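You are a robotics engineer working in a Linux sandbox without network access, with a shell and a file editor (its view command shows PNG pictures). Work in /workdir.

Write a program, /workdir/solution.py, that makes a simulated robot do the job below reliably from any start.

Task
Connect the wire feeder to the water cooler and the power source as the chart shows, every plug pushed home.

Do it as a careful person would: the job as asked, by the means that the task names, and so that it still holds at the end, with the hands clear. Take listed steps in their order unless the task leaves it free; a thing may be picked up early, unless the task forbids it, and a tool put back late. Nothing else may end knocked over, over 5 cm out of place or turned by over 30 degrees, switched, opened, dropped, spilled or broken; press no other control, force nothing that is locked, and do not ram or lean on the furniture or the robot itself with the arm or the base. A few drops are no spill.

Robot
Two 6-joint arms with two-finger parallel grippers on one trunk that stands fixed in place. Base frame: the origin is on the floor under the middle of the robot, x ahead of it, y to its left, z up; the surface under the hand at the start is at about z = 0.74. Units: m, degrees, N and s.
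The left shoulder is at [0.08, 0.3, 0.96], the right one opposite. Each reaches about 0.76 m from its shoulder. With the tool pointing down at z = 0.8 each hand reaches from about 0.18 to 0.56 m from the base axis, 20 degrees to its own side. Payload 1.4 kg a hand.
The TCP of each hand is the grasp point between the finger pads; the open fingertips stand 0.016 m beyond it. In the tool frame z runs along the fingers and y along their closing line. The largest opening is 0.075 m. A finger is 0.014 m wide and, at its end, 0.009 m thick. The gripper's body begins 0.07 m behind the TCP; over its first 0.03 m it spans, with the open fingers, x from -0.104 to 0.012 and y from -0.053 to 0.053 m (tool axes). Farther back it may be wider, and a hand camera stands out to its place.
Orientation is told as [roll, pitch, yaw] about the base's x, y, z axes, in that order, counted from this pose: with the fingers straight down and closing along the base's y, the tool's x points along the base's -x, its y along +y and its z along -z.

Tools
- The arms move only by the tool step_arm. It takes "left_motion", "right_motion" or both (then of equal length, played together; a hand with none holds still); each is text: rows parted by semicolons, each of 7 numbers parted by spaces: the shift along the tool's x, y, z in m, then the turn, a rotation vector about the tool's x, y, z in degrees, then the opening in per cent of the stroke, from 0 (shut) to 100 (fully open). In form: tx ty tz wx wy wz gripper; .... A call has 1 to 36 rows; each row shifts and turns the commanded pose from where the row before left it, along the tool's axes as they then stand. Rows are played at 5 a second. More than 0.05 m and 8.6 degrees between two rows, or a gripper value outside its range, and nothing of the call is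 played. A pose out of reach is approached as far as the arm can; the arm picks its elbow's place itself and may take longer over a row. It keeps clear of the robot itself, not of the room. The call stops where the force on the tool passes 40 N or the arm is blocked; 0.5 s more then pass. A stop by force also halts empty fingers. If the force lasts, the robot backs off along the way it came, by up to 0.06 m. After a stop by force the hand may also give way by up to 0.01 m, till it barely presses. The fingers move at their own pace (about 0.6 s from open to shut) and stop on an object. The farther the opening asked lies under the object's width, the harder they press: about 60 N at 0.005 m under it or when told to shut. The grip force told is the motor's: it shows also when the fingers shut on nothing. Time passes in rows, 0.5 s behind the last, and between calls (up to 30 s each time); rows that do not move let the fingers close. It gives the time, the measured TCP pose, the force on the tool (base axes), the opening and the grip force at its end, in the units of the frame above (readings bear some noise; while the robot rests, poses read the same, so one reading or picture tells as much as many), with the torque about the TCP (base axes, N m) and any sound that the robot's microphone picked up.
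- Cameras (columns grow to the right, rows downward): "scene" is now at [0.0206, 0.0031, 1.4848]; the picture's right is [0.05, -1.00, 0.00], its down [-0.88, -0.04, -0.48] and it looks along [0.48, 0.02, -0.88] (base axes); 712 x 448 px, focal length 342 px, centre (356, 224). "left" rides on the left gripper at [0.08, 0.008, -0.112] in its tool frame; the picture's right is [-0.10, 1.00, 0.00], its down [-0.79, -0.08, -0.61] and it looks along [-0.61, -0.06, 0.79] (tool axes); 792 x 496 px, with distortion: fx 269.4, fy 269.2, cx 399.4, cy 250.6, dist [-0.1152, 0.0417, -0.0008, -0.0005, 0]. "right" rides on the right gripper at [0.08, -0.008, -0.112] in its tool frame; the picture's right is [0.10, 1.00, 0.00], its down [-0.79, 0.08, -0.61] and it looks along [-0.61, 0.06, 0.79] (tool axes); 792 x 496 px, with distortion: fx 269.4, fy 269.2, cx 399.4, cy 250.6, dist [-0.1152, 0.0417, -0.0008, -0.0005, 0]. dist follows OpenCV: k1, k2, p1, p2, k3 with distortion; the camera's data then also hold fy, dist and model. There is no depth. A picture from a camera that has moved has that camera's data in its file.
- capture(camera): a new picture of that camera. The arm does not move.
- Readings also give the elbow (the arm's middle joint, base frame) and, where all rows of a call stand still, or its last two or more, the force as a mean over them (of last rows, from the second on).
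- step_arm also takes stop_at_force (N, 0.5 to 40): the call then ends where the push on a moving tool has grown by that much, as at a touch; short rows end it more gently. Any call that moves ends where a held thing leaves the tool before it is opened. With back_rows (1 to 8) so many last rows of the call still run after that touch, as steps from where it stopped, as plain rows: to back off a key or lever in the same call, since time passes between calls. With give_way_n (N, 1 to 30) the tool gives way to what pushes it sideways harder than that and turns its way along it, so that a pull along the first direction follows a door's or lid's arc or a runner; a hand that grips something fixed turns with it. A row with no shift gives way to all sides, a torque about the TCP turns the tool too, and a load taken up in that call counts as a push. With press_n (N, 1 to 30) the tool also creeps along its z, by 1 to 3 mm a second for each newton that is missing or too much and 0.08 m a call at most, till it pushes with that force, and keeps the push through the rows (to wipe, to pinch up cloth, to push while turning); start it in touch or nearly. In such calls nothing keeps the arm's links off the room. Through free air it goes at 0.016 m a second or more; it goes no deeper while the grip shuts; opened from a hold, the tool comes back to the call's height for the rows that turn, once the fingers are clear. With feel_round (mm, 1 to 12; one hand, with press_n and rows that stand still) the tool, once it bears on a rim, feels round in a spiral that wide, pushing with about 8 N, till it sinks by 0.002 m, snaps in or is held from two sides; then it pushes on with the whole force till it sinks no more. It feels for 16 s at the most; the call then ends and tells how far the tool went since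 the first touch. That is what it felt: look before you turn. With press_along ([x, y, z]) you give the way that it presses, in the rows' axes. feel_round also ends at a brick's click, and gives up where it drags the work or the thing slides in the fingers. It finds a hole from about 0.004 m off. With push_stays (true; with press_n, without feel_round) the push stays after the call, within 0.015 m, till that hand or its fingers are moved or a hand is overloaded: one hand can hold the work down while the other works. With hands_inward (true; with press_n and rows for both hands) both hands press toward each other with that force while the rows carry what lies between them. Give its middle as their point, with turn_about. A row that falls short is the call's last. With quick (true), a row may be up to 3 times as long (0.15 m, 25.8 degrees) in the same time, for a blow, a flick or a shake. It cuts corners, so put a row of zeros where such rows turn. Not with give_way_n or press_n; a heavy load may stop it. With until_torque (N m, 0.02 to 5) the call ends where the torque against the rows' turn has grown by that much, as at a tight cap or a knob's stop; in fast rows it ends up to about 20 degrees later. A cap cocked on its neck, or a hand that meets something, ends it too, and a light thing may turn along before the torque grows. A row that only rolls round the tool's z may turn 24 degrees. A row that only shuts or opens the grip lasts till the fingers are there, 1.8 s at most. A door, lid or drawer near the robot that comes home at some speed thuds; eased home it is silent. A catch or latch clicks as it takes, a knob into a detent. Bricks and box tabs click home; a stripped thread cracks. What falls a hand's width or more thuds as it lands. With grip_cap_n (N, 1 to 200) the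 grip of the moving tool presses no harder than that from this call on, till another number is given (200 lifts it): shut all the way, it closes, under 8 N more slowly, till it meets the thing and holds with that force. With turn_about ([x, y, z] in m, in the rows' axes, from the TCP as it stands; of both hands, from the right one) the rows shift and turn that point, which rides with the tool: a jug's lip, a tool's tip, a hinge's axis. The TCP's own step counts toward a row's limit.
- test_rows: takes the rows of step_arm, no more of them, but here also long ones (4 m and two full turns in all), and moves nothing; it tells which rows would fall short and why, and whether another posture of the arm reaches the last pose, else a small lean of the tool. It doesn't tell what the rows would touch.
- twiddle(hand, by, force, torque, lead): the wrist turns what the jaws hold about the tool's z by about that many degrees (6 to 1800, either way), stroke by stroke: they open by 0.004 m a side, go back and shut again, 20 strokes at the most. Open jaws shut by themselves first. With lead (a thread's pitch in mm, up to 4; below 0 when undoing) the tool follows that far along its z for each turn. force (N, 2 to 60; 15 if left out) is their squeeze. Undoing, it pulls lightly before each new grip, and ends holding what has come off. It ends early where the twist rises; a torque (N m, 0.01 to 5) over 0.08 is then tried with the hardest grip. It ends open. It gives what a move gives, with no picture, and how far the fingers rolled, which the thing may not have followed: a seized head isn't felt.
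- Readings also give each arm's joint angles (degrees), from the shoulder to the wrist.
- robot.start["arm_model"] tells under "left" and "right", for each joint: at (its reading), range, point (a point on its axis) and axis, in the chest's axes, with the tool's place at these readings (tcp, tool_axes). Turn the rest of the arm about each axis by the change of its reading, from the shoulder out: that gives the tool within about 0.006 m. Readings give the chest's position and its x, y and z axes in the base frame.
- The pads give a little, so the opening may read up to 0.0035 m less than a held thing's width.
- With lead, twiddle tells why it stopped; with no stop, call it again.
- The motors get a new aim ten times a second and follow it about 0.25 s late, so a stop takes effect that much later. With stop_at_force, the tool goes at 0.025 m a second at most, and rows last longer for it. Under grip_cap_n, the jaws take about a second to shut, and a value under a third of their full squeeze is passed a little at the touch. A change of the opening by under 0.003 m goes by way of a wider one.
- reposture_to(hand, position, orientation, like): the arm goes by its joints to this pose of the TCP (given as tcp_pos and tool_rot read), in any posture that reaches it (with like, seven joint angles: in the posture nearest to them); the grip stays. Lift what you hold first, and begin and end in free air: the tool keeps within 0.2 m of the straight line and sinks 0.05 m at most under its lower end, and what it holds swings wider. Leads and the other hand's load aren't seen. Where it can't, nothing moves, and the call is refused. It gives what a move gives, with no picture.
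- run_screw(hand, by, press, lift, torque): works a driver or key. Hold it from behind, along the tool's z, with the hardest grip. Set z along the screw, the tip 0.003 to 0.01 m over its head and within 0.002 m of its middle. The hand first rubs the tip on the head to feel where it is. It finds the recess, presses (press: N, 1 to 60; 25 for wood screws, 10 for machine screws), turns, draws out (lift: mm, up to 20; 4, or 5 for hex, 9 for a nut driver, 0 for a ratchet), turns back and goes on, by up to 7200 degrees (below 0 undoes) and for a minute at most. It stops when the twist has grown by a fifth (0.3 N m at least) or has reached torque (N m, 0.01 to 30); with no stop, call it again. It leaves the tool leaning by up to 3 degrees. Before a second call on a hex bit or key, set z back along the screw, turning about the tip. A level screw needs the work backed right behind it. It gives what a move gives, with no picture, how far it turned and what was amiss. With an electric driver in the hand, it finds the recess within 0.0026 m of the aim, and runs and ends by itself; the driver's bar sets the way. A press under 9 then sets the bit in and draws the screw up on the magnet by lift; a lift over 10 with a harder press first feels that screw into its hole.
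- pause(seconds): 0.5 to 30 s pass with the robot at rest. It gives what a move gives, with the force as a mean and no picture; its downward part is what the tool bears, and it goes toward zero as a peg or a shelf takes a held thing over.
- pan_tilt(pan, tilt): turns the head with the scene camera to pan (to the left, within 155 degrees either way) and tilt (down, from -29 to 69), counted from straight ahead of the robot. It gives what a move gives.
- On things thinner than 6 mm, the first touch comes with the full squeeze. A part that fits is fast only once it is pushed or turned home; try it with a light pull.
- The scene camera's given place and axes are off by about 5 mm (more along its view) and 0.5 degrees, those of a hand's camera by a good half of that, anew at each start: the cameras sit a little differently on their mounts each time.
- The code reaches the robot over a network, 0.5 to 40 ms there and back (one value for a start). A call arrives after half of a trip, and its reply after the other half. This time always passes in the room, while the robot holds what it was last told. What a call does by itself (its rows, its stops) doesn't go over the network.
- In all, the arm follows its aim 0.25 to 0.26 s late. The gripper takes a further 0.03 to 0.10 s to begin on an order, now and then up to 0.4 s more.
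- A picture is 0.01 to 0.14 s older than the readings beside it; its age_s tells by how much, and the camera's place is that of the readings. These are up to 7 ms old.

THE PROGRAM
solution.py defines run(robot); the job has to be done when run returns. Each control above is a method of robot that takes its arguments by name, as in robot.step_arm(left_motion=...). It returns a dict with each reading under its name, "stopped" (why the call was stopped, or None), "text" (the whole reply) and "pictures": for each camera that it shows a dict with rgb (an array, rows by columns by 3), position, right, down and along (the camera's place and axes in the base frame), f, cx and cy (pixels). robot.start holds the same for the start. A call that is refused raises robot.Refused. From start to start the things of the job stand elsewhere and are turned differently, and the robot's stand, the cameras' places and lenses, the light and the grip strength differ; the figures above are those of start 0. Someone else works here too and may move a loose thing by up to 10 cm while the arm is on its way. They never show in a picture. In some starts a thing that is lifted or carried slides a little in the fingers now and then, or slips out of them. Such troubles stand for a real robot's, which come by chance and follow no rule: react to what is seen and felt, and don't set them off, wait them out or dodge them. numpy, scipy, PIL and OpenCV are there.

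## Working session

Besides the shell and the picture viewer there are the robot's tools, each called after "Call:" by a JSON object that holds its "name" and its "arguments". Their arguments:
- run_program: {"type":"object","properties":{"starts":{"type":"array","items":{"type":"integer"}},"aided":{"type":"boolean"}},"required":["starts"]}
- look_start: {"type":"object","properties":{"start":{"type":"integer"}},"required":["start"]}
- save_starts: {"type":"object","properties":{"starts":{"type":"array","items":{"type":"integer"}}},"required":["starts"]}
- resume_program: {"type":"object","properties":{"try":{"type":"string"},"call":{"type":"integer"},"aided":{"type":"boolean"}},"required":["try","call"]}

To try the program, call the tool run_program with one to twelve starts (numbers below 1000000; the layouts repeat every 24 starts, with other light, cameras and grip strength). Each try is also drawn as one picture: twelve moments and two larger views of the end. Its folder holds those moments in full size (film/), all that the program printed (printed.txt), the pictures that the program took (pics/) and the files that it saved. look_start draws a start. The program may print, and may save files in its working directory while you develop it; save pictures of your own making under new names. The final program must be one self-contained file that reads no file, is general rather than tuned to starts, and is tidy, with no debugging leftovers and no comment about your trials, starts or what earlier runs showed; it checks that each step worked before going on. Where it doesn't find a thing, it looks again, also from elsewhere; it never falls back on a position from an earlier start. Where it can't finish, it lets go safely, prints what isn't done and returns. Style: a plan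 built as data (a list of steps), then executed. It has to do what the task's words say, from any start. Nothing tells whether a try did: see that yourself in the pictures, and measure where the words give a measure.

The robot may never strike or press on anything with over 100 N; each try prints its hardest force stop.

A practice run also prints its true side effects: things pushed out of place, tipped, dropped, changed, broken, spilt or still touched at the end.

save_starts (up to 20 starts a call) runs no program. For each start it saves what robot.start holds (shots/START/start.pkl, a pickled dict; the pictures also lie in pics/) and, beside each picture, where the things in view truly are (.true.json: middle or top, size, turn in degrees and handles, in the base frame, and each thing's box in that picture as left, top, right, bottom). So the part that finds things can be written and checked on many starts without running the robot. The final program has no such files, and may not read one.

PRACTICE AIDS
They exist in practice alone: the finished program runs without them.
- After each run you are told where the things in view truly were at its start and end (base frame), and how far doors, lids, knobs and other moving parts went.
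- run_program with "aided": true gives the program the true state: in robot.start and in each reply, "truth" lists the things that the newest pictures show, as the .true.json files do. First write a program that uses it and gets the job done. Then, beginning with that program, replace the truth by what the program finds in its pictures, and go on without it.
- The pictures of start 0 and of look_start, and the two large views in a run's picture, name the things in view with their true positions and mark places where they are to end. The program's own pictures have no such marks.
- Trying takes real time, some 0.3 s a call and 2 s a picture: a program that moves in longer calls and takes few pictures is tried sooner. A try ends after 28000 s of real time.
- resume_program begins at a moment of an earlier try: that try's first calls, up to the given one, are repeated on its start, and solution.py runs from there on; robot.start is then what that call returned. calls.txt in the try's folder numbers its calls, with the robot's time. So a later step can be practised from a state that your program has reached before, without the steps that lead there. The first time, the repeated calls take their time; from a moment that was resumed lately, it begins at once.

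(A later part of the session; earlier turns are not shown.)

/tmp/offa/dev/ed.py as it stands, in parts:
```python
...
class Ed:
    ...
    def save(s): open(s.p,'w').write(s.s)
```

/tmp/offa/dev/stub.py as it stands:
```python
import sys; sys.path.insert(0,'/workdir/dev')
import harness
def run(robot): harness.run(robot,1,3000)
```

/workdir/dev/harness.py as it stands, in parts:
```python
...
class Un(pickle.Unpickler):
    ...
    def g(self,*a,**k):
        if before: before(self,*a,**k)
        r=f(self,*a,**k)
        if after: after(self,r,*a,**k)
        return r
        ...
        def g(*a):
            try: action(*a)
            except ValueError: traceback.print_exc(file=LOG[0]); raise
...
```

View /workdir/dev/g.png

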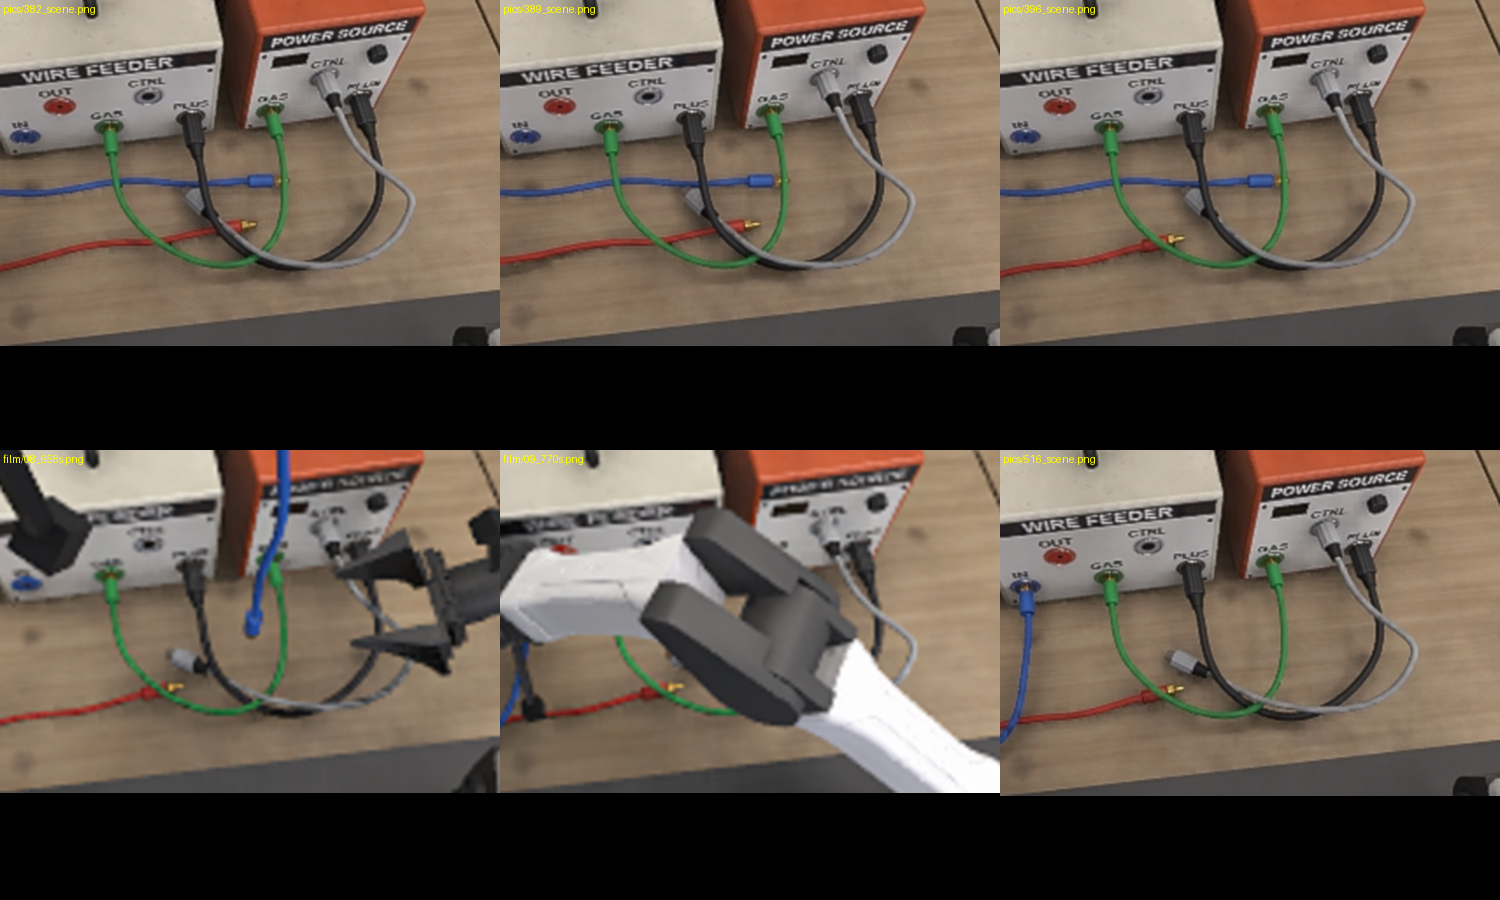

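```bash
cd /workdir; python3 - <<'E'
from PIL import Image,ImageDraw
R='runs/046_start134/'
fs=['pics/325_left.png','pics/327_left.png','pics/353_right.png','pics/355_right.png']
W=Image.new('RGB',(1584,992))
for i,f in enumerate(fs):
    c=Image.open(R+f).convert('RGB')
    ImageDraw.Draw(c).text((3,3),f,fill=(255,255,0)); W.paste(c,(792*(i%2),496*(i//2)))
W.save('dev/g.png')
E
sed -n 280,316p runs/046_start134/calls.txt | tr '\n' ';'; cat dev/harness.py | head -80; cat dev/stub.py; cat dev/short.py
```

```text
280 507.1 s capture;281 511.2 s step_arm;282 512.1 s step_arm;283 513.5 s step_arm;284 515.2 s step_arm;285 519.8 s step_arm;286 523.4 s step_arm;287 523.5 s capture;288 525.3 s step_arm;289 525.3 s capture;290 527.0 s step_arm;291 527.9 s step_arm;292 528.8 s step_arm;293 531.1 s step_arm;294 532.1 s step_arm;295 533.0 s step_arm;296 533.9 s step_arm;297 534.9 s step_arm;298 535.8 s step_arm;299 536.7 s step_arm;300 538.0 s step_arm;301 540.8 s step_arm;302 542.1 s step_arm;303 543.2 s step_arm;304 544.0 s step_arm;305 544.7 s step_arm;306 545.6 s step_arm;307 546.7 s step_arm;308 548.7 s step_arm;309 549.8 s step_arm;310 550.7 s step_arm;311 553.7 s step_arm;312 557.1 s step_arm;313 558.6 s step_arm;314 558.6 s capture;315 562.1 s step_arm;316 562.1 s capture;"""dev harness: logs calls, snapshots the job; solution.py sets options and calls run"""
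import sys,pickle,time,copy,functools,traceback,io,builtins
sys.path.insert(0,'/workdir/dev')
import sol; from sol import *
np.set_printoptions(precision=4,suppress=True,linewidth=200)
class Proxy:
    def __init__(s,robot,n=0):
        s.r=robot; s.start=robot.start; s.Refused=robot.Refused; s.n=n; s.log=[]; s.last=robot.start; s.truth=robot.start.get('truth')
    def __getattr__(s,name):
        if name.startswith('__'): raise AttributeError(name)
        def call(**kw):
            r=getattr(s.r,name)(**kw); s.n+=1
            if 'time_s' in r: s.last=r
            if 'truth' in r and name=='capture': s.truth=r['truth']
            s.log.append((s.n,name,kw,{k:v for k,v in r.items() if k!='pictures'}))
            for l in r['text'].split('\n'):
                if l and not l.startswith(('left_','right_','time_s','chest','head','truth','left joints','right joints','picture','stops so')) and name!='capture': say('   |',l[:120])
            return r
        return call
P=None; LOG=[None]; FAIL=[]
def say(*a):
    if LOG[0] is None: LOG[0]=open('log.txt','w')
    print(f'[{P.n} {P.last["time_s"]:.0f}s]',*a,file=LOG[0],flush=True)
def told(*a): say('!!',*a); FAIL.append(a)
class Pk(pickle.Pickler):
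    def persistent_id(s,o):
        if o is P: return 'robot'
        if isinstance(o,(Bench,View)): return 'none'
class Un(pickle.Unpickler):
    def persistent_load(s,i): return P if i=='robot' else None
def snap(job,tag,extra=None):
    with open(f'snap_{P.n:03d}_{tag}.pkl','wb') as f: Pk(f).dump((job,extra))
def load(f): return Un(open(f,'rb')).load()
def wrap(cls,name,before=None,after=None):
    f=getattr(cls,name)
    def g(self,*a,**k):
        if before: before(self,*a,**k)
        r=f(self,*a,**k)
        if after: after(self,r,*a,**k)
        return r
    setattr(cls,name,g)
def tplug(colour,near):
    c=[t for t in (P.truth or []) if t['name']==colour+' plug' and 'centre' in t]
    return min(c,key=lambda t:np.linalg.norm(np.array(t['centre'])-near)) if c else None
def cmp(colour,plug):
    c=plug.at-plug.ahead*LEADS[colour].length/2; t=tplug(colour,c)
    return '' if t is None else "T(%.0f %.1f %.1f)"%tuple((np.array(t['centre'])-c)@plug.axes*1e3)+f" tilt {t['tilt']}"
def fr(p):
    q=JOB[0].calibration.panel('feeder').inverse()@p; return f'{-q.at[0]*100:.0f}/{q.at[1]*100:+.0f}@{q.heading/DEG:.0f}'
def hs(h): return f"{h.side[0].upper()} {fr(h.spine)} s{h.behind*1e3:.0f}{' flip' if h.flip else ''} l{h.lean/DEG:.0f} r{h.roll/DEG:.0f} m{h.merit*1e3:.0f} match {h.sighting.match:.2f}"
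def ts(side,tool):
    j=JOB[0]; p=tool@j.holds[side].in_hand; return f'{side[0].upper()} {fr(p)} h{(p.at[2]-TABLE)*100:.0f}'+(f' dip{-np.arcsin(np.clip(p.ahead[2],-1,1))/DEG:.0f}' if abs(p.ahead[2])>0.1 else '')+(f' r{np.arctan2(p.axes[2,1],p.axes[2,2])/DEG:.0f}' if abs(p.axes[2,1])>0.1 else '')
VERB=[0]
def hooks():
    sol.print=told
    wrap(Job,'choose_hold',after=lambda j,r,*a:say('hold',hs(r[0]),cmp(r[0].colour,r[0].sighting.plug)) if r[0] else say('nohold',[(fr(e.plug),round(e.credit,2),int(e.shown.sum())) for e in r[1]]))
    wrap(Job,'aim_again',after=lambda j,h,h0:(AIM.__setitem__(0,h),say('aimed' if h is not h0 else 'BLIND',np.round((h0.spine.inverse()@h.spine).at[:2]*1e3,1),f'{(h.spine.heading-h0.spine.heading)/DEG:.1f}',cmp(h.colour,h.spine@level(h.behind,0,0,0)) if h.ready else '')))
    def grip(b,r,side,o):
        if o==0 and not AIM[0]: say('shut',b.opening[side])
        if o==0 and AIM[0]:
            j=JOB[0]; h=AIM[0]; t=h.tools_at(h.spine)[0]; e=t.inverse()@j.tool(side); say('shut',b.opening[side],'F',b.force[side],'tool err',np.round((j.tool(side).at-t.at)@h.spine.axes*1e3,1),np.round(turn_vector(e.axes)/DEG,1))
    wrap(Body,'set_grip',after=grip)
    def lk(j,v,cam,*a,**k):
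        if cam!='scene':
            d=j.drift[cam]; t=j.calibration.true_tool(cam,j.body.read[cam])
            if VERB[0]>1 or not v.anchored: say('look',cam,v.anchored,'drift',np.round(((d@t).at-t.at)*1e3,1),np.round(turn_vector(d.axes)/DEG,2),np.round(j.calibration.state[Calibration.SLOTS[cam]][:6]/DEG,1))
        elif not v.anchored: say('look scene',v.anchored)
        snap(j,'look',(cam,v.pose))
    wrap(Job,'look',after=lk)
    def ph(p):
        j=p.job; side,mouth,held=p.side,p.mouth,p.plug; h=j.holds[side]; snap(j,'push',(side,h.lead,mouth,held)); PUSH[:]=[side,mouth,held]; say('push',side[0].upper()+h.machine[0],'roll',round(np.arcsin(mouth.axes[2,1])/DEG),'held',np.round((nominal_plug(h.lead).inverse()@held).at*1e3,1),cmp(h.colour,j.tool(side)@held))
    def done(*a):
        if TIPS: say('   tips',''.join(TIPS))
        PUSH.clear(); TIPS.clear()
    wrap(Push,'run',before=lambda p,*a:ph(p),after=done); wrap(Push,'find_rim',after=lambda p,r:TIPS.append(' rim %.1f'%(r*1e3))); wrap(Push,'drive',before=lambda p,r:TIPS.append(' [%.1f %.1f %.1f:'%((p.tip[0]-r)*1e3,*p.tip[1:]*1e3)),after=lambda p,d,r:TIPS.append(' =%.1f]'%(d*1e3)))
    def pl(b,r,paths,*a,**k):
        if PUSH and TIPS and TIPS[-1][-1] in ':)':
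            side=PUSH[0]; TIPS.append('(%.1f %.1f %.1f %.0fN)'%(*((JOB[0].tool(side)@PUSH[2]).at-PUSH[1].at)@spin(2,PUSH[1].heading)*1e3,-b.force[side]@PUSH[1].ahead))
    wrap(Body,'play',after=pl)
    wrap(Job,'free_hands',before=done)
import sys; sys.path.insert(0,'/workdir/dev')
import harness
def run(robot): harness.run(robot,1,2700)
import sys; sys.path.insert(0,'/workdir/dev')
import harness, sol
def run(robot):
    near=any(t['name']=='black plug' and t['centre'][0]<0.2 for t in robot.start['truth'] if 'centre' in t) or sum(t['name']=='black plug' for t in robot.start['truth'])<2
    colour='black' if near else 'blue'
    def trial(job):
        for _ in range(7):
            if len(job.holds)<2: job.attempt(job.next_move,colour)
        print(colour,len(job.holds))
    sol.Job.trial=trial
    sol.make_plan=lambda:[('get_bearings',),('trial',)]
    harness.judge=lambda job:''
    harness.run(robot,1,600)
```

View /workdir/dev/g.png

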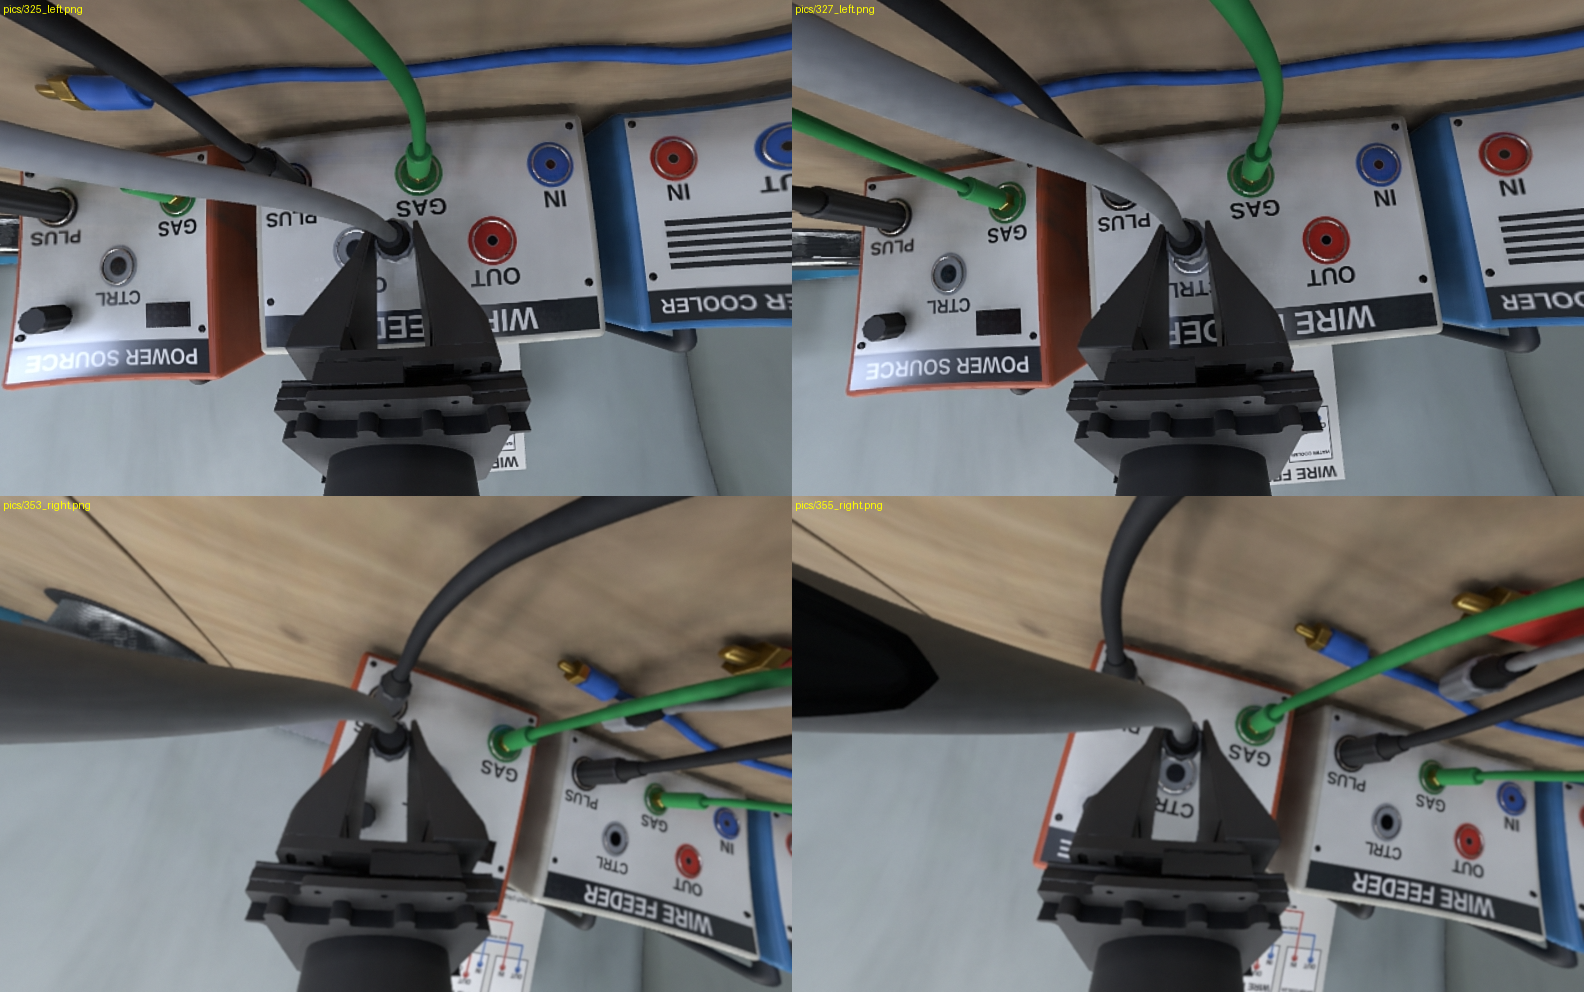

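```bash
cd /workdir; cat src/p2_view.py; sed -n 60,135p src/p1_model.py
```

```text
# ------------------------------------------------------------------------------ pictures

# Corners (mm, tool frame, from the pad) of the two convex pieces of a finger, and of the gripper.
FINGER_PIECES = MM * np.array([
    [(-7, 0, 14), (6, 0, 15), (6, 3, 15), (-7, 3, 14), (-26, 0, -14), (7, 0, -14), (7, 7, -14), (-26, 7, -14)],
    [(-26, 0, -14), (7, 0, -14), (7, 7, -14), (-26, 7, -14), (-55, 0, -56), (9, 0, -56), (9, 26, -56), (-55, 26, -56)]])
GRIPPER_PIECES = MM * np.array([grid((-60, 8), (-46, 46), (-86, -66)), grid((-75, -14), (-32, 32), (-170, -84))])
FINGER_OUTLINE = MM * np.array([(-38.5, 0, -32), (-7, 0, 13.8), (6, 0, 14.6), (6, 2.7, 14.6), (7, 6.9, -13.6),
                                (7.5, 18.2, -42)])
RANDOM = np.random.default_rng(0)


def sample(image, uv):
    uv = np.asarray(uv, np.float32)
    flat = uv.reshape(-1, 2)
    rows = np.resize(flat, (-(-len(flat) // 1024), 1024, 2))
    out = cv2.remap(image, rows, None, cv2.INTER_LINEAR, borderMode=cv2.BORDER_REPLICATE)
    return out.reshape((-1,) + image.shape[2:])[:len(flat)].reshape(uv.shape[:-1] + image.shape[2:])


def ramp(value, low, high):
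    return np.clip((value - low) / (high - low), 0, 1)


def smooth(image, reach):
    small = cv2.resize(image, None, fx=0.25, fy=0.25, interpolation=cv2.INTER_AREA)
    return cv2.resize(cv2.GaussianBlur(small, (0, 0), reach / 4), image.shape[::-1])


def fill_hull(mask, uv, value=1):
    hull = cv2.convexHull(np.rint(np.clip(uv, -4000, 4000) * 16).astype(np.int32))
    cv2.fillConvexPoly(mask, hull, value, cv2.LINE_8, 4)


class View:
    """A picture with its camera's lens and pose (x right, y down, z along the view)."""

    def __init__(self, camera, picture):
        self.camera = camera
        self.rgb = np.asarray(picture["rgb"], np.float32)
        self.size = np.array(self.rgb.shape[1::-1])
        self.focal = np.array([picture["f"], picture.get("fy", picture["f"])])
        self.centre = np.array([picture["cx"], picture["cy"]]) - 0.5
        self.lens = np.array(picture.get("dist", np.zeros(5)), float)
        axes = np.array([picture["right"], picture["down"], picture["along"]], float).T
        self.read = self.pose = Pose(np.array(picture["position"], float), Rotation.from_matrix(axes).as_matrix())
        self.shade = cv2.GaussianBlur(np.log(self.rgb.min(2) + 25), (0, 0), 0.7)
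        self.robot = self.limbs = np.zeros(self.rgb.shape[:2], np.uint8)
        self.looks = {}

    def pixels(self, local):
        """Where points given in the camera's frame fall, and whether that is inside the picture."""
        flat = local[..., :2] / np.maximum(local[..., 2:], 0.005)
        r2 = np.minimum((flat ** 2).sum(-1, keepdims=True), 5)
        k1, k2, p1, p2 = self.lens[:4]
        skew = np.array([p2, p1])
        bent = flat * (1 + k1 * r2 + k2 * r2 ** 2 + 2 * (flat @ skew)[..., None]) + skew * r2
        uv = bent * self.focal + self.centre
        return uv, (local[..., 2] > 0.02) & (uv > 2).all(-1) & (uv < self.size - 3).all(-1)

    def project(self, points):
        return self.pixels((points - self.pose.at) @ self.pose.axes)

    def rays_at(self, uv):
        matrix = np.array([[self.focal[0], 0, self.centre[0]], [0, self.focal[1], self.centre[1]], [0, 0, 1]])
        flat = cv2.undistortPoints(np.asarray(uv, float).reshape(-1, 1, 2), matrix, self.lens).reshape(uv.shape)
        return np.concatenate([flat, np.ones_like(flat[..., :1])], -1) @ self.pose.axes.T

    def rays(self, step):
        """The direction of every step-th pixel's ray."""
        return self.rays_at(np.dstack(np.meshgrid(*((np.arange(n // step) + 0.5) * step - 0.5 for n in self.size))))

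    def enlarged(self, small):
        return cv2.resize(small.astype(np.uint8), tuple(int(n) for n in self.size), interpolation=cv2.INTER_NEAREST)

    def mark_hand(self, mount, opening):
        """Marks the pixels that the camera's own gripper covers."""
        finger = FINGER_PIECES + [0, opening / 2, 0]
        for piece in [*finger, *(finger * [1, -1, 1]), *GRIPPER_PIECES]:
            fill_hull(self.limbs, self.pixels((piece - mount.at) @ mount.axes)[0])

    def mark_balls(self, centres, radii):
        local = (centres - self.pose.at) @ self.pose.axes
        for uv, depth, radius in zip(self.pixels(local)[0], local[:, 2], radii):
            if depth > 0.05 and np.abs(uv).max() < 2000:
                cv2.circle(self.limbs, (int(uv[0]), int(uv[1])), int(self.focal[0] * radius / depth), 1, -1)

    def mark_trunk(self):
        rays = self.rays(2)
        self.robot = self.limbs | self.enlarged(np.any([box.hit_by(self.pose.at, rays) < np.inf for box in TRUNK[:2]], 0))

    def classify(self):
        """For each look a map from 0 to 1, judged against the colour of the wooden bench."""
        logs = np.log(cv2.GaussianBlur(self.rgb, (0, 0), 0.6) + 10)
        tint = np.dstack([logs[..., 0] - logs[..., 1], logs[..., 2] - logs[..., 1], logs[..., 1]])
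        rays = self.rays(4)
        ground = self.pose.at + rays * ((TABLE - self.pose.at[2]) / np.minimum(rays[..., 2:], -1e-3))
        near = (np.hypot(ground[..., 0] - 0.3, ground[..., 1]) < 0.55) & (self.robot[2::4, 2::4] == 0)
        bench = tint[2::4, 2::4][near if near.sum() > 200 else self.robot[2::4, 2::4] == 0]
        wood = np.array([0.17, -0.28, 5.0])
        for width in (0.15, 0.1, 0.06):
            close = np.hypot(*(bench - wood)[:, :2].T) < width
            if close.sum() > 20:
                wood = np.median(bench[close], 0)
        red, blue, bright = np.moveaxis(tint - wood.astype(np.float32), -1, 0)
        woody = ramp(np.hypot(red, blue), 0.17, 0.08)
        reach = self.focal[0] * (0.025 if self.camera == "scene" else 0.06)
        bright = bright - smooth(bright * woody ** 4, reach) / (smooth(woody ** 4, reach) + 0.01)
        speck = cv2.getStructuringElement(cv2.MORPH_ELLIPSE, (5, 5))
        bluish = ramp(blue - 0.5 * red, 0.38, 0.72) * ramp(red, -0.1, -0.25)
        colourless = ramp(np.hypot(red + 0.1, blue - 0.15), 0.3, 0.2) * ramp(cv2.dilate(bluish, speck), 0.7, 0.3)
        neutral = colourless * ramp(blue - red - 0.25 * np.minimum(bright + 0.2, 0), 0.07, 0.22)
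        dark = cv2.morphologyEx(ramp(bright, -0.05, -0.3) * neutral, cv2.MORPH_CLOSE, speck)
        self.looks = {
            "red": ramp(red, 0.2, 0.6) * ramp(blue, -0.45, -0.2),
            "green": ramp(red + 0.5 * blue, -0.2, -0.55) * ramp(red, -0.2, -0.45) * ramp(blue, 0.2, 0.0),
            "blue": bluish,
            "brass": ramp(blue, -0.08, -0.3) * ramp(np.abs(red), 0.45, 0.25),
            "light": neutral * (1 - dark),
            "dark": neutral * dark,
            "neutral": neutral,
            "wood": woody * ramp(bright, -0.9, -0.55),
        }
        contrast = self.shade - smooth(self.shade, reach)
        self.looks.update(paper=ramp(contrast, -0.05, 0.2), ink=ramp(contrast, -0.05, -0.4))

    def evidence(self, hidden, doubt):
        """For each look, a map that is positive where a pixel has it and 0 where it is hidden."""
        return {look: np.where(hidden, np.float32(0), share - doubt) for look, share in self.looks.items()}

    def evidence_aloft(self):
        """The same for what hangs in the air, where one side of a thing is in shadow and a glare pales the other."""
        looks, colours = self.looks, ("red", "green", "blue")
        pale = 1 - np.max([looks[look] for look in ("wood", "brass", *colours)], 0)
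        disc = cv2.getStructuringElement(cv2.MORPH_ELLIPSE, (11, 11))
        shares = dict(looks, light=looks["neutral"], dark=np.maximum(looks["dark"], 0.7 * looks["neutral"]))
        for look in colours:
            shares[look] = np.maximum(looks[look], 0.7 * np.minimum(pale + looks[look], cv2.dilate(looks[look], disc)))
        return {look: np.where(self.limbs if look in (*colours, "brass") else self.robot, np.float32(0), share - 0.5)
                for look, share in shares.items()}


def climb(score, starts, spread, rounds=7, keep=12, brood=25):
    """Searches for the highest score, from many starts and then ever closer round the best."""
    crowd = np.atleast_2d(starts)
    for shrink in 0.65 ** np.arange(rounds):
        best = crowd[np.argsort(-score(crowd))[:keep]]
        young = np.repeat(best, brood * keep // len(best), 0)
        crowd = np.vstack([best, young + shrink * RANDOM.normal(size=young.shape) * spread])
    marks = score(crowd)
    return crowd[np.argmax(marks)], marks.max()


def outline(corners, step):
    """Points along a line through the corners, each with a second one a little farther on."""
    points = []
    for a, b in zip(corners[:-1], corners[1:]):
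        count = max(1, round(np.linalg.norm(b - a) / step))
        at = a + (np.arange(count)[:, None] + 0.5) / count * (b - a)
        points.append(np.stack([at, at + 0.01 * step * unit(b - a)], 1))
    return np.vstack(points)


def edge_normals(view, edges):
    """The edges' pixels, the normals from their dark side to their bright side, and which are in view."""
    uv, inside = view.pixels(edges)
    along = unit(uv[:, 1] - uv[:, 0] + 1e-12)
    return uv[:, 0], np.stack([-along[:, 1], along[:, 0]], -1), inside[:, 0]


def fit_edges(view, edges_at, information, x, spans, hidden=None):
    """Finds the x that lays the model edges_at(x) on the picture's edges; x's prior is about zero.

    Returns x, the information on it, and the numbers of edge points that match and that are in view.
    """
    for span in spans:
        uv, normal, usable = edge_normals(view, edges_at(x))
        if hidden is not None:
            usable &= sample(hidden, uv) == 0
        offsets = np.arange(-span - 1, span + 1.01, 0.5)
        profile = sample(view.shade, uv[:, None] + normal[:, None] * offsets[:, None])
        rise, offsets = profile[:, 2:] - profile[:, :-2], offsets[2:-2]
        peak = np.argmax(rise[:, 1:-1] * np.exp(-0.5 * (offsets / span) ** 2), 1)
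        before, top, after = (rise[np.arange(len(uv)), peak + k] for k in range(3))
        found = usable & (top > 0.04) & (top >= before) & (top >= after)
        shift = offsets[peak] + 0.25 * (before - after) / np.minimum(before - 2 * top + after, -1e-6)

        def misfit(at):
            return (((view.pixels(edges_at(at)[:, 0])[0] - uv) * normal).sum(1) - shift)[found]

        error = misfit(x)
        slope = np.stack([(misfit(x + 1e-5 * e) - error) / 1e-5 for e in np.eye(len(x))], 1)
        for _ in range(4):
            weight = 0.5 / (1 + (error / (0.4 * span)) ** 2) ** 2
            total = information + slope.T @ (slope * weight[:, None])
            step = np.linalg.solve(total, -slope.T @ (weight * error) - information @ x)
            x, error = x + step, error + slope @ step
    return x, total, int((np.abs(error) < 0.9).sum()), int(usable.sum())


                     screws=(131, -33, 99), band=(-136.5, 136.5, 110, 136.5)),
    "power": Design(0.20, 0.30, 0.96, "red", {"green": (-62, 0), "grey": (0, 60), "black": (62, 0)},
                    screws=(86, -33, 118), band=(-92, 92, 127.7, 155),
                    prints=((-75.6, -31.4, 95.3, 116.4),), knobs=((56, 103),)),
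}
RING_RADIUS = 19.3 * MM


@dataclass
class Lead:
    """A lead and how its plugs are held. The parts of a plug run from its tip backward, each as
    (start, end, radius at the start, radius at the end, look) in mm; the last is the cable. The rear is the
    radius of what looks dark when the thickest part is seen from behind."""
    parts: tuple
    radius: float
    rear: float
    pin: float
    hold_at: float
    lean: float

    @property
    def length(self):
        return self.parts[-1][0] * MM

    @property
    def body(self):
        """From where to where, behind the tip, the plug's thickest part runs."""
        return np.array(max(self.parts, key=lambda part: part[2])[:2]) * MM

    @property
    def cable_radius(self):
        return self.parts[-1][2] * MM

    @property
    def look(self):
        return self.parts[-1][4]


def hose(colour):
    return Lead(((0, 14, 3.5, 3.5, "brass"), (14, 23, 8.3, 8.3, "brass"), (23, 56, 9, 9, colour),
                 (56, 68, 4.5, 4.5, colour)), 9 * MM, 9 * MM, 14 * MM, 53 * MM, 47 * DEG)


LEADS = {
    "blue": hose("blue"),
    "red": hose("red"),
    "green": hose("green"),
    "grey": Lead(((0, 14, 8.5, 8.5, "neutral"), (14, 46, 11.7, 11.7, "light"), (46, 62, 8.5, 6, "dark"),
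                  (62, 74, 4.5, 4.5, "light")), 12 * MM, 9.2 * MM, 14 * MM, 50 * MM, 48.5 * DEG),
    "black": Lead(((0, 20, 6, 6, "brass"), (20, 64, 12.5, 12.5, "dark"), (64, 82, 9.7, 6.5, "dark"),
                   (82, 94, 5, 5, "dark")), 13 * MM, 12.6 * MM, 20 * MM, 62 * MM, 46 * DEG),
}
CABLE_LENGTH = 0.444
STIFF_END = 0.04  # so much of a cable goes straight on from where it is held
BEND_LENGTH = 0.105  # along so much of a hanging cable its slant falls to a third

# ------------------------------------------------------------------------------ geometry


def unit(v):
    return v / np.linalg.norm(v, axis=-1, keepdims=True)


def wrapped(angle):
    return (angle + np.pi) % (2 * np.pi) - np.pi


def spin(axis, angle):
    """Rotation matrices about one coordinate axis."""
    angle = np.asarray(angle, float)
    i, j = (axis + 1) % 3, (axis + 2) % 3
    m = np.zeros(angle.shape + (3, 3))
    m[..., axis, axis] = 1
    m[..., i, i] = m[..., j, j] = np.cos(angle)
    m[..., j, i] = np.sin(angle)
    m[..., i, j] = -np.sin(angle)
```

```bash
cd /workdir; cat src/p4_leads.py
```

```text
# ------------------------------------------------------------------------------ plugs and cables

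SPINE_STEP = 0.012
PLUG_MATCH = 0.25


def parts_met(lead, plugs, origin, rays):
    """For each plug pose (at its tip, x ahead) and each ray, the part that it meets first, or -1."""
    start = apply(np.swapaxes(plugs.axes, -1, -2), origin - plugs.at).astype(np.float32)
    ox, oy, oz = start.T[..., None]
    dx, dy, dz = np.moveaxis((np.swapaxes(plugs.axes, -1, -2) @ rays.T).astype(np.float32), 1, 0)
    square = dy * dy + dz * dz
    closest = -(oy * dy + oz * dz) / square
    miss = (oy * dz - oz * dy) ** 2 / square
    nearest, met = np.full(dx.shape, np.inf, np.float32), np.full(dx.shape, -1)
    for index, (front, back, first, last, _) in enumerate(lead.parts):
        half = np.sqrt(np.maximum((((first + last) / 2 * MM) ** 2 - miss) / square, 0))
        a, b = (-front * MM - ox) / dx, (-back * MM - ox) / dx
        enter = np.maximum(closest - half, np.minimum(a, b))
        hit = (enter < np.minimum(closest + half, np.maximum(a, b))) & (enter < nearest)
        nearest, met = np.where(hit, enter, nearest), np.where(hit, index, met)
    return met


def fit_plug(sight, lead, pose_at, spread, firmness):
    """Fits a plug's shape, posed by pose_at(x), to a picture. Returns its pose and a match from -1 to 1."""
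    match = sight.matcher(lead, pose_at(np.zeros((1, len(spread))))[0], 2 * spread[1] + 0.002)
    best, _ = climb(lambda x: match(pose_at(x)) - firmness * np.square(x / spread).sum(1), np.zeros(len(spread)), spread,
                    rounds=8, keep=5, brood=14)
    return pose_at(best[None])[0], float(match(pose_at(best[None]))[0])


def fit_hanging(sights, lead, guess, doubt):
    """Fits a plug in the air, whose place is known but for so much doubt, to pictures. Returns its pose, its cable's and a match."""
    middle = level(lead.length / 2, 0, 0, 0)
    cable = replace(lead, parts=((0, 120, *lead.parts[-1][2:]),), radius=lead.cable_radius)
    spread = np.array([0.004, 0.003, 0.004, 3 * DEG, 3 * DEG, 2 * DEG, 2 * DEG])

    def poses(x):
        plugs = (guess @ middle.inverse()).nudged(np.insert(x[:, :5], 3, 0, axis=1)) @ middle
        return plugs, (plugs @ level(-lead.length, 0, 0, 0)).nudged(np.column_stack([0 * x[:, :4], x[:, 5:]]))

    def resemblance(x):
        return sum(sight.resembles(lead, poses(x)[0]) for sight in sights) - np.square(x[:, :3] / doubt) @ [3, 1, 1]

    def match(x):
        return np.mean([matcher(pose) for pair in matchers for matcher, pose in zip(pair, poses(x))], 0)

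    across = np.arange(-doubt, doubt, max(0.004, doubt / 20))
    best, _ = climb(resemblance, grid(across[::2] * 0.6, across, across, *[[0]] * 4), spread * (np.arange(7) < 5), rounds=5)
    for share in (1, 0.4):
        plugs, cables = poses(best[None])
        matchers = [(sight.matcher(lead, plugs[0], 0.008 * share), sight.matcher(cable, cables[0], 0.014 * share)) for sight in sights]
        best, _ = climb(lambda x: match(x) - 0.002 * np.square(x / spread)[:, 3:].sum(1), best, share * spread, rounds=7, keep=5, brood=18)
    plugs, cables = poses(best[None])
    return plugs[0], cables[0], float(match(best[None])[0])


def find_hanging(sight, lead, guess, doubt):
    """A hanging plug as one picture shows it, and how credible that is."""
    plug, _, match = fit_hanging([sight], lead, guess, doubt)
    return plug, match - sight.blends_in(lead, plug) ** 2


def held_plug(view, lead, plug):
    """A held plug's pose, slid along its z and tipped as its top shows from behind against a blank panel.

    The front rim is the first edge that is met on the way down, and the rear is where it gets dark.
    """
    rises, around = np.arange(0.02, -0.016, -0.0002), np.linspace(-26, 26, 9) * DEG

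    def shades(image, behind, radius):
        arc = np.column_stack([np.full(9, -behind), radius * np.sin(around), radius * np.cos(around)])
        pixels = view.project(plug.points(arc + rises[:, None, None] * UP))[0]
        return np.log(sample(cv2.GaussianBlur(image, (0, 0), 0.7), pixels) + 25).mean(2), pixels[:, 4, 1]

    without_print = cv2.morphologyEx(view.rgb, cv2.MORPH_CLOSE, cv2.getStructuringElement(cv2.MORPH_ELLIPSE, (7, 7)))
    shade, rows = shades(without_print, lead.body[0], lead.radius)
    slope = shade[6:] - shade[:-6]
    change = np.abs(slope[14:] - median_filter(slope, (17, 1), mode="nearest")[:-14]).mean(1)
    enough = np.maximum(0.033 + 40 * (rises[22:] - 0.006).clip(0), 0.4 * maximum_filter1d(change, 9, origin=-4)[:-2])
    rim = np.argmax(change[:-2] > enough) + 22
    rear_shade, rear_rows = shades(view.rgb, lead.body[1], lead.rear)
    below = np.flatnonzero(rear_rows < rows[rim])[:75]
    dark = rear_shade[below].mean(1)
    rear = rises[below[np.argmax(dark < 0.7 * dark.min() + 0.3 * shade[rim - 14].mean())]]
    tipping = max((rises[rim] - rear) / np.diff(lead.body)[0], -3 * DEG)
    return plug.nudged([0, 0, rear + tipping * lead.body[1], 0, -tipping, 0])


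def plug_probes(lead):
    """(behind the tip, to the side, toward the camera, weight) of test points on and round a plug, by look."""
    probes = {part[4]: [] for part in lead.parts}
    for front, back, first, last, look in lead.parts:
        radius, body = (first + last) / 2 * MM, first * MM > 0.9 * lead.radius and look == lead.look
        for behind in np.linspace(front + 3, back - 3, 4 if body else 2) * MM:
            probes[look].append((behind, 0, radius, 1 if body else 1.5))
            for way in (-1, 1):
                if body:
                    probes[look].append((behind, way * 0.65 * radius, 0.75 * radius, 1))
                    probes[look].append((behind, way * (radius + 0.004), 0, -0.5))
                elif look == lead.look or front == 0:
                    probes[lead.look].append((behind, way * (radius + 0.005), 0, -0.5))
    probes[lead.look].append((-0.006, 0, 0, -1))
    return {look: np.array(points) for look, points in probes.items()}


@dataclass
class Sighting:
    """One end of a lead: poses along it from the plug's tip backward, and which of them were seen."""
    plug: Pose
    match: float
    spine: Pose
    behind: np.ndarray
    shown: np.ndarray
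    bench: "Bench" = field(repr=False)

    @property
    def credit(self):
        """The match, less something where no cable shows right behind the plug."""
        return self.match - 0.3 * (1 - self.shown[self.behind > 0.085][:8].mean())

    @property
    def course(self):
        """Points close together from the plug's tip to where the cable no longer shows."""
        corners = np.vstack([self.plug.at, self.spine.at[:np.argmax(np.cumsum(self.shown - 0.4)) + 1]])
        return outline(corners, 0.003)[:, 0]

    @property
    def by_trunk(self):
        """Whether the far half of the lead lies near the trunk."""
        return self.spine.at[len(self.behind) // 2:, 0].min() < NEAR_TRUNK

    def far_plug(self, lead):
        """Where the cable's course and its length put the other plug."""
        return self.spine[-1] @ level(-lead.length, 0, 0, np.pi)


class Sight:
    """What one picture shows where it is not hidden."""

    def __init__(self, view, evidence=None):
        self.view = view
        self.evidence = evidence or view.evidence_aloft()

    def shows(self, look, points):
        """From -1 to 1: whether these points have that look; 0 where they cannot be seen."""
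        uv, inside = self.view.project(points)
        return 2 * sample(self.evidence[look], uv) * inside

    def spill(self, look, points):
        """From 0 to 1: whether that look, or one like it, goes on at these points beside a lead."""
        return sample(self.view.looks["neutral" if look in ("dark", "light") else look], self.view.project(points)[0])

    def blends_in(self, lead, plug):
        """From 0 to 1: whether what lies to the left and right of a plug looks just like it."""
        flanks = grid(-lead.length * np.array([0.1, 0.4, 0.7, 1]), np.array([-1, 1]) * (lead.radius + 0.01), [0])
        return self.spill(lead.look, plug.points(flanks)).mean()

    def resembles(self, lead, plugs):
        """A quick and rough measure of how much there seems to be a plug at these poses."""
        aside = unit(np.cross(plugs.ahead, self.view.pose.at - plugs.at))
        frames = Pose(plugs.at, np.stack([-plugs.ahead, aside, np.cross(aside, plugs.ahead)], -1))
        return sum(self.shows(look, frames.points(at[:, :3])) @ at[:, 3] for look, at in plug_probes(lead).items())

    def matcher(self, lead, guess, slack):
        """A function that tells from -1 to 1 how well plugs at poses near the guess match the picture."""
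        view, room = self.view, lead.radius + slack
        near = np.zeros(view.robot.shape, np.uint8)
        fill_hull(near, view.project(guess.points(grid((-lead.parts[-1][1] * MM - 0.004, 0.008), (-room, room), (-room, room))))[0])
        rows, columns = np.nonzero(near)
        if len(rows) < 20:
            return lambda plugs: np.zeros(len(plugs.at))
        pick = RANDOM.integers(len(rows), size=2500)
        uv = np.column_stack([columns[pick], rows[pick]]) + RANDOM.uniform(-0.5, 0.5, (len(pick), 2))
        rays = view.rays_at(uv)
        gains = np.array([sample(self.evidence[part[4]], uv) for part in lead.parts] + [np.zeros(len(uv))])
        area = max(1, (parts_met(lead, guess[None], view.pose.at, rays) >= 0).sum())
        return lambda plugs: 2 * gains[parts_met(lead, plugs, view.pose.at, rays), np.arange(len(uv))].sum(1) / area


class Bench(Sight):
    """What one picture shows of the bench top."""

    def __init__(self, view, calibration, seated=()):
        rays = view.rays(2)
        reach = (TABLE + 0.015 - view.pose.at[2]) / np.minimum(rays[..., 2], -1e-3)
        cooler = calibration.panel("cooler")
        zones = Box(cooler, (-0.40, -0.98, -0.1), (-0.02, WALL, 0.1)), Box(cooler, (-0.1, -0.76, -0.1), (0.16, WALL, 0.1))
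        hidden = np.all([zone.distance(view.pose.at + rays * reach[..., None]) > 0 for zone in zones], 0)
        for box in calibration.boxes(seated):
            hidden |= box.hit_by(view.pose.at, rays) < reach
        super().__init__(view, view.evidence(view.robot | view.enlarged(hidden), 0.5))
        self.found = {}

    def spots(self, look, height, radius, count):
        """Places on the bench, the thickest patches of that look first."""
        rows, columns = np.nonzero(self.evidence[look] > 0.1)
        if len(rows) == 0:
            return np.zeros((0, 3))
        pick = RANDOM.permutation(len(rows))[:20000]
        rays = self.view.rays_at(np.column_stack([columns[pick], rows[pick]]))
        points = self.view.pose.at + rays * ((height - self.view.pose.at[2]) / np.minimum(rays[:, 2:], -1e-3))
        points = points[np.unique(np.rint(points / 0.005), axis=0, return_index=True)[1]]
        ring = spin(2, np.arange(8) * np.pi / 4)[..., 0]
        inner, outer = (self.shows(look, points[:, None] + k * radius * ring).mean(1) for k in (0.7, 3))
        return points[np.argsort(0.6 * outer - inner)[:count]]

    def plugs(self, lead):
        """The plugs of this lead that lie in view, as (pose, match), the best first."""
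        height = TABLE + lead.radius
        middle = np.array([-lead.body.mean(), 0, 0])

        def pose_at(x):
            return level(x[:, 0], x[:, 1], height, x[:, 2]) @ Pose(-middle, np.eye(3))

        def score(x):
            return self.resembles(lead, pose_at(x))

        spots = self.spots(lead.look, height, lead.radius, 300)
        starts = np.array([(x, y, heading) for x, y, _ in spots for heading in np.arange(20) * np.pi / 10])
        marks = score(starts) if len(starts) else np.zeros(0)
        found = []
        while len(found) < 3 and (marks > 0).any():
            close = np.linalg.norm(starts[:, :2] - starts[np.argmax(marks), :2], axis=1) < 0.03
            x, _ = climb(score, starts[close], [0.003, 0.003, 6 * DEG], rounds=5)
            marks[close | (np.linalg.norm(starts[:, :2] - x[:2], axis=1) < 0.03)] = -1
            plug, match = fit_plug(self, lead, lambda d: pose_at(x + d), np.array([0.002, 0.002, 3 * DEG]), 0.001)
            found.append((plug, match - self.blends_in(lead, plug)))
        found.sort(key=lambda plug: -plug[1])
        middles = [plug.points([middle])[0] for plug, _ in found]
        return [found[i] for i in range(len(found))
                if all(np.linalg.norm(middles[i] - better) > 0.035 for better in middles[:i])]

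    def trace(self, lead, start, length):
        """Follows a cable along the x of the start pose. Returns poses along it and how well each shows."""
        height, side = TABLE + lead.cable_radius, lead.cable_radius + 0.007
        paths = np.array([[[start.at[0], start.at[1], start.heading, 0, 0]]])
        marks = np.zeros(1)
        bends = np.arange(-4, 5) * 5 * DEG
        for _ in range(round(length / SPINE_STEP)):
            parent, bend = np.repeat(np.arange(len(paths)), len(bends)), np.tile(bends, len(paths))
            x, y, heading, last_bend, _ = paths[parent, -1].T
            heading = heading + bend
            step = level(x + SPINE_STEP * np.cos(heading), y + SPINE_STEP * np.sin(heading), height, heading)
            shown = self.shows(lead.look, step.points([(-0.006, 0, 0), (0, 0.002, 0), (0, -0.002, 0)])).mean(1)
            spill = self.spill(lead.look, step.points([(0, side, 0), (0, -side, 0)])).max(1)
            shown = np.where(shown > 0, shown * (1 - 0.9 * spill), np.maximum(shown, -0.5))
            marks = marks[parent] + shown - 2 * bend ** 2 - 2 * (bend - last_bend) ** 2
            paths = np.concatenate([paths[parent], np.column_stack([step.at[:, :2], heading, bend, shown])[:, None]], 1)
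            order = np.argsort(-marks)
            cells = np.rint(paths[order, -1, :3] / [0.003, 0.003, 8 * DEG])
            keep = order[np.sort(np.unique(cells, axis=0, return_index=True)[1])[:120]]
            paths, marks = paths[keep], marks[keep]
        x, y, heading, _, shown = paths[0, 1:].T
        return level(x, y, height, heading), shown

    def sighting(self, lead, plug, match):
        """A plug in view with the cable behind it."""
        rear = plug @ level(-lead.length, 0, 0, np.pi)
        cable, shown = self.trace(lead, rear, CABLE_LENGTH)
        on_plug = np.arange(lead.pin + 0.014, lead.length - 0.004, 0.008)
        spine = level(*np.vstack([plug.at - on_plug[:, None] * plug.ahead, cable.at]).T,
                      np.r_[np.full(len(on_plug), plug.heading), cable.heading + np.pi])
        behind = np.r_[on_plug, lead.length + SPINE_STEP * np.arange(1, len(shown) + 1)]
        return Sighting(plug, match, spine, behind, np.r_[np.ones(len(on_plug)), shown] > 0.3, self)

    def ends(self, lead):
        """The sightings of this lead's plugs, the most credible first."""
        if lead.look not in self.found:
            ends = [self.sighting(lead, plug, match) for plug, match in self.plugs(lead) if match > PLUG_MATCH]
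            self.found[lead.look] = sorted((end for end in ends if end.credit > PLUG_MATCH - 0.1), key=lambda end: -end.credit)
        return list(self.found[lead.look])

    def crossing(self, upper, lower):
        """The points where one lead lies on another."""
        over, under = (np.vstack([np.zeros((0, 3))] + [end.course for end in self.ends(lead)[:2]]) for lead in (upper, lower))
        points = over[(distances(over[:, :2], under[:, :2]) < 0.004).any(1)]
        on_top = len(points) and (self.shows(upper.look, points) - self.shows(lower.look, points)).sum() > 0
        return points if on_top else points[:0]

    def hidden_ends(self, lead, plugs, match):
        """Plugs that are out of sight, each with the cable behind it if that shows."""
        ends = [self.sighting(lead, plug, match) for plug in plugs]
        for end in ends:
            end.shown &= end.behind > lead.length
        return [end for end in ends if end.shown.sum() > 6]

    def lost_ends(self, lead):
        """Where a cable in view passes out of sight, each taken as an end with its plug just beyond."""
        spots = self.spots(lead.look, TABLE + lead.cable_radius, lead.cable_radius, 300)
        if len(spots) < 10:
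            return []
        index, heading = grid(np.arange(len(spots)), np.arange(18) * np.pi / 18).T
        seeds = level(*spots[index.astype(int)].T, heading)
        shown = self.shows(lead.look, seeds.points(grid(np.arange(-0.03, 0.031, 0.006), (-0.011, 0, 0.011), [0])))
        seed = seeds[np.argmax(shown.reshape(len(index), -1, 3).mean(1) @ [-0.5, 1, -0.5])]
        plugs = []
        for way in (0, np.pi):
            cable, shown = self.trace(lead, seed @ level(0, 0, 0, way), CABLE_LENGTH)
            last = np.argmax(np.cumsum(shown - 0.15))
            plugs.append(cable[last] @ level(lead.length + 0.01, 0, 0, 0))
        return self.hidden_ends(lead, plugs, 0.0)

    def ends_or_lost(self, lead):
        """Up to two ends of a lead: those with a plug in view, and failing them those that pass out of sight."""
        ends = self.ends(lead)
        if len(ends) == 1 and ends[0].by_trunk:
            ends += self.hidden_ends(lead, [ends[0].far_plug(lead)], ends[0].match / 2)
        if len(ends) < 2:
            ends += [lost for lost in self.lost_ends(lead) if all(np.linalg.norm(lost.plug.at - end.plug.at) > 0.2 for end in ends)]
        return ends[:2]

    def plug_near(self, lead, plug):
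        """The plug that lies about where it is expected, and its match."""
        middle = level(lead.length / 2, 0, 0, 0)
        return fit_plug(self, lead, lambda x: plug @ middle.inverse() @ level(x[:, 0], x[:, 1], 0, x[:, 2]) @ middle,
                        np.array([0.006, 0.006, 4 * DEG]), 0.01)

    def cable_near(self, lead, pose):
        """The stretch of cable that lies nearest to where it is expected, and how well it shows."""
        along = np.linspace(-0.025, 0.025, 9)

        def pose_at(x):
            return pose @ level(0, x[:, 0], 0, x[:, 1])

        def score(x):
            stretch = pose_at(x)
            on = self.shows(lead.look, stretch.points(grid(along, np.array([-0.7, 0, 0.7]) * lead.cable_radius, [0])))
            beside = self.spill(lead.look, stretch.points(grid(along, np.array([-2, 2]) * lead.cable_radius, [0])))
            return on.mean(1) - beside.mean(1) - 4 * np.abs(x[:, 0])

        x, shown = climb(score, grid(np.arange(-0.03, 0.031, 0.002), np.arange(-24, 25, 8) * DEG), [0.001, 3 * DEG], 4)
        return pose_at(x[None])[0], shown

    def clutter(self, lead, poses, places):
        """From 0 to 1: how much of other leads lies at these places (ahead, aside) about the poses."""
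        points = poses.points(np.concatenate([places, np.zeros_like(places[..., :1])], -1))
        points[..., 2] = TABLE + 0.006
        looks = {other.look for other in LEADS.values()} - {lead.look}
        return np.minimum(3 * np.max([self.shows(look, points) for look in looks], 0).clip(0).mean(-1), 1)
```

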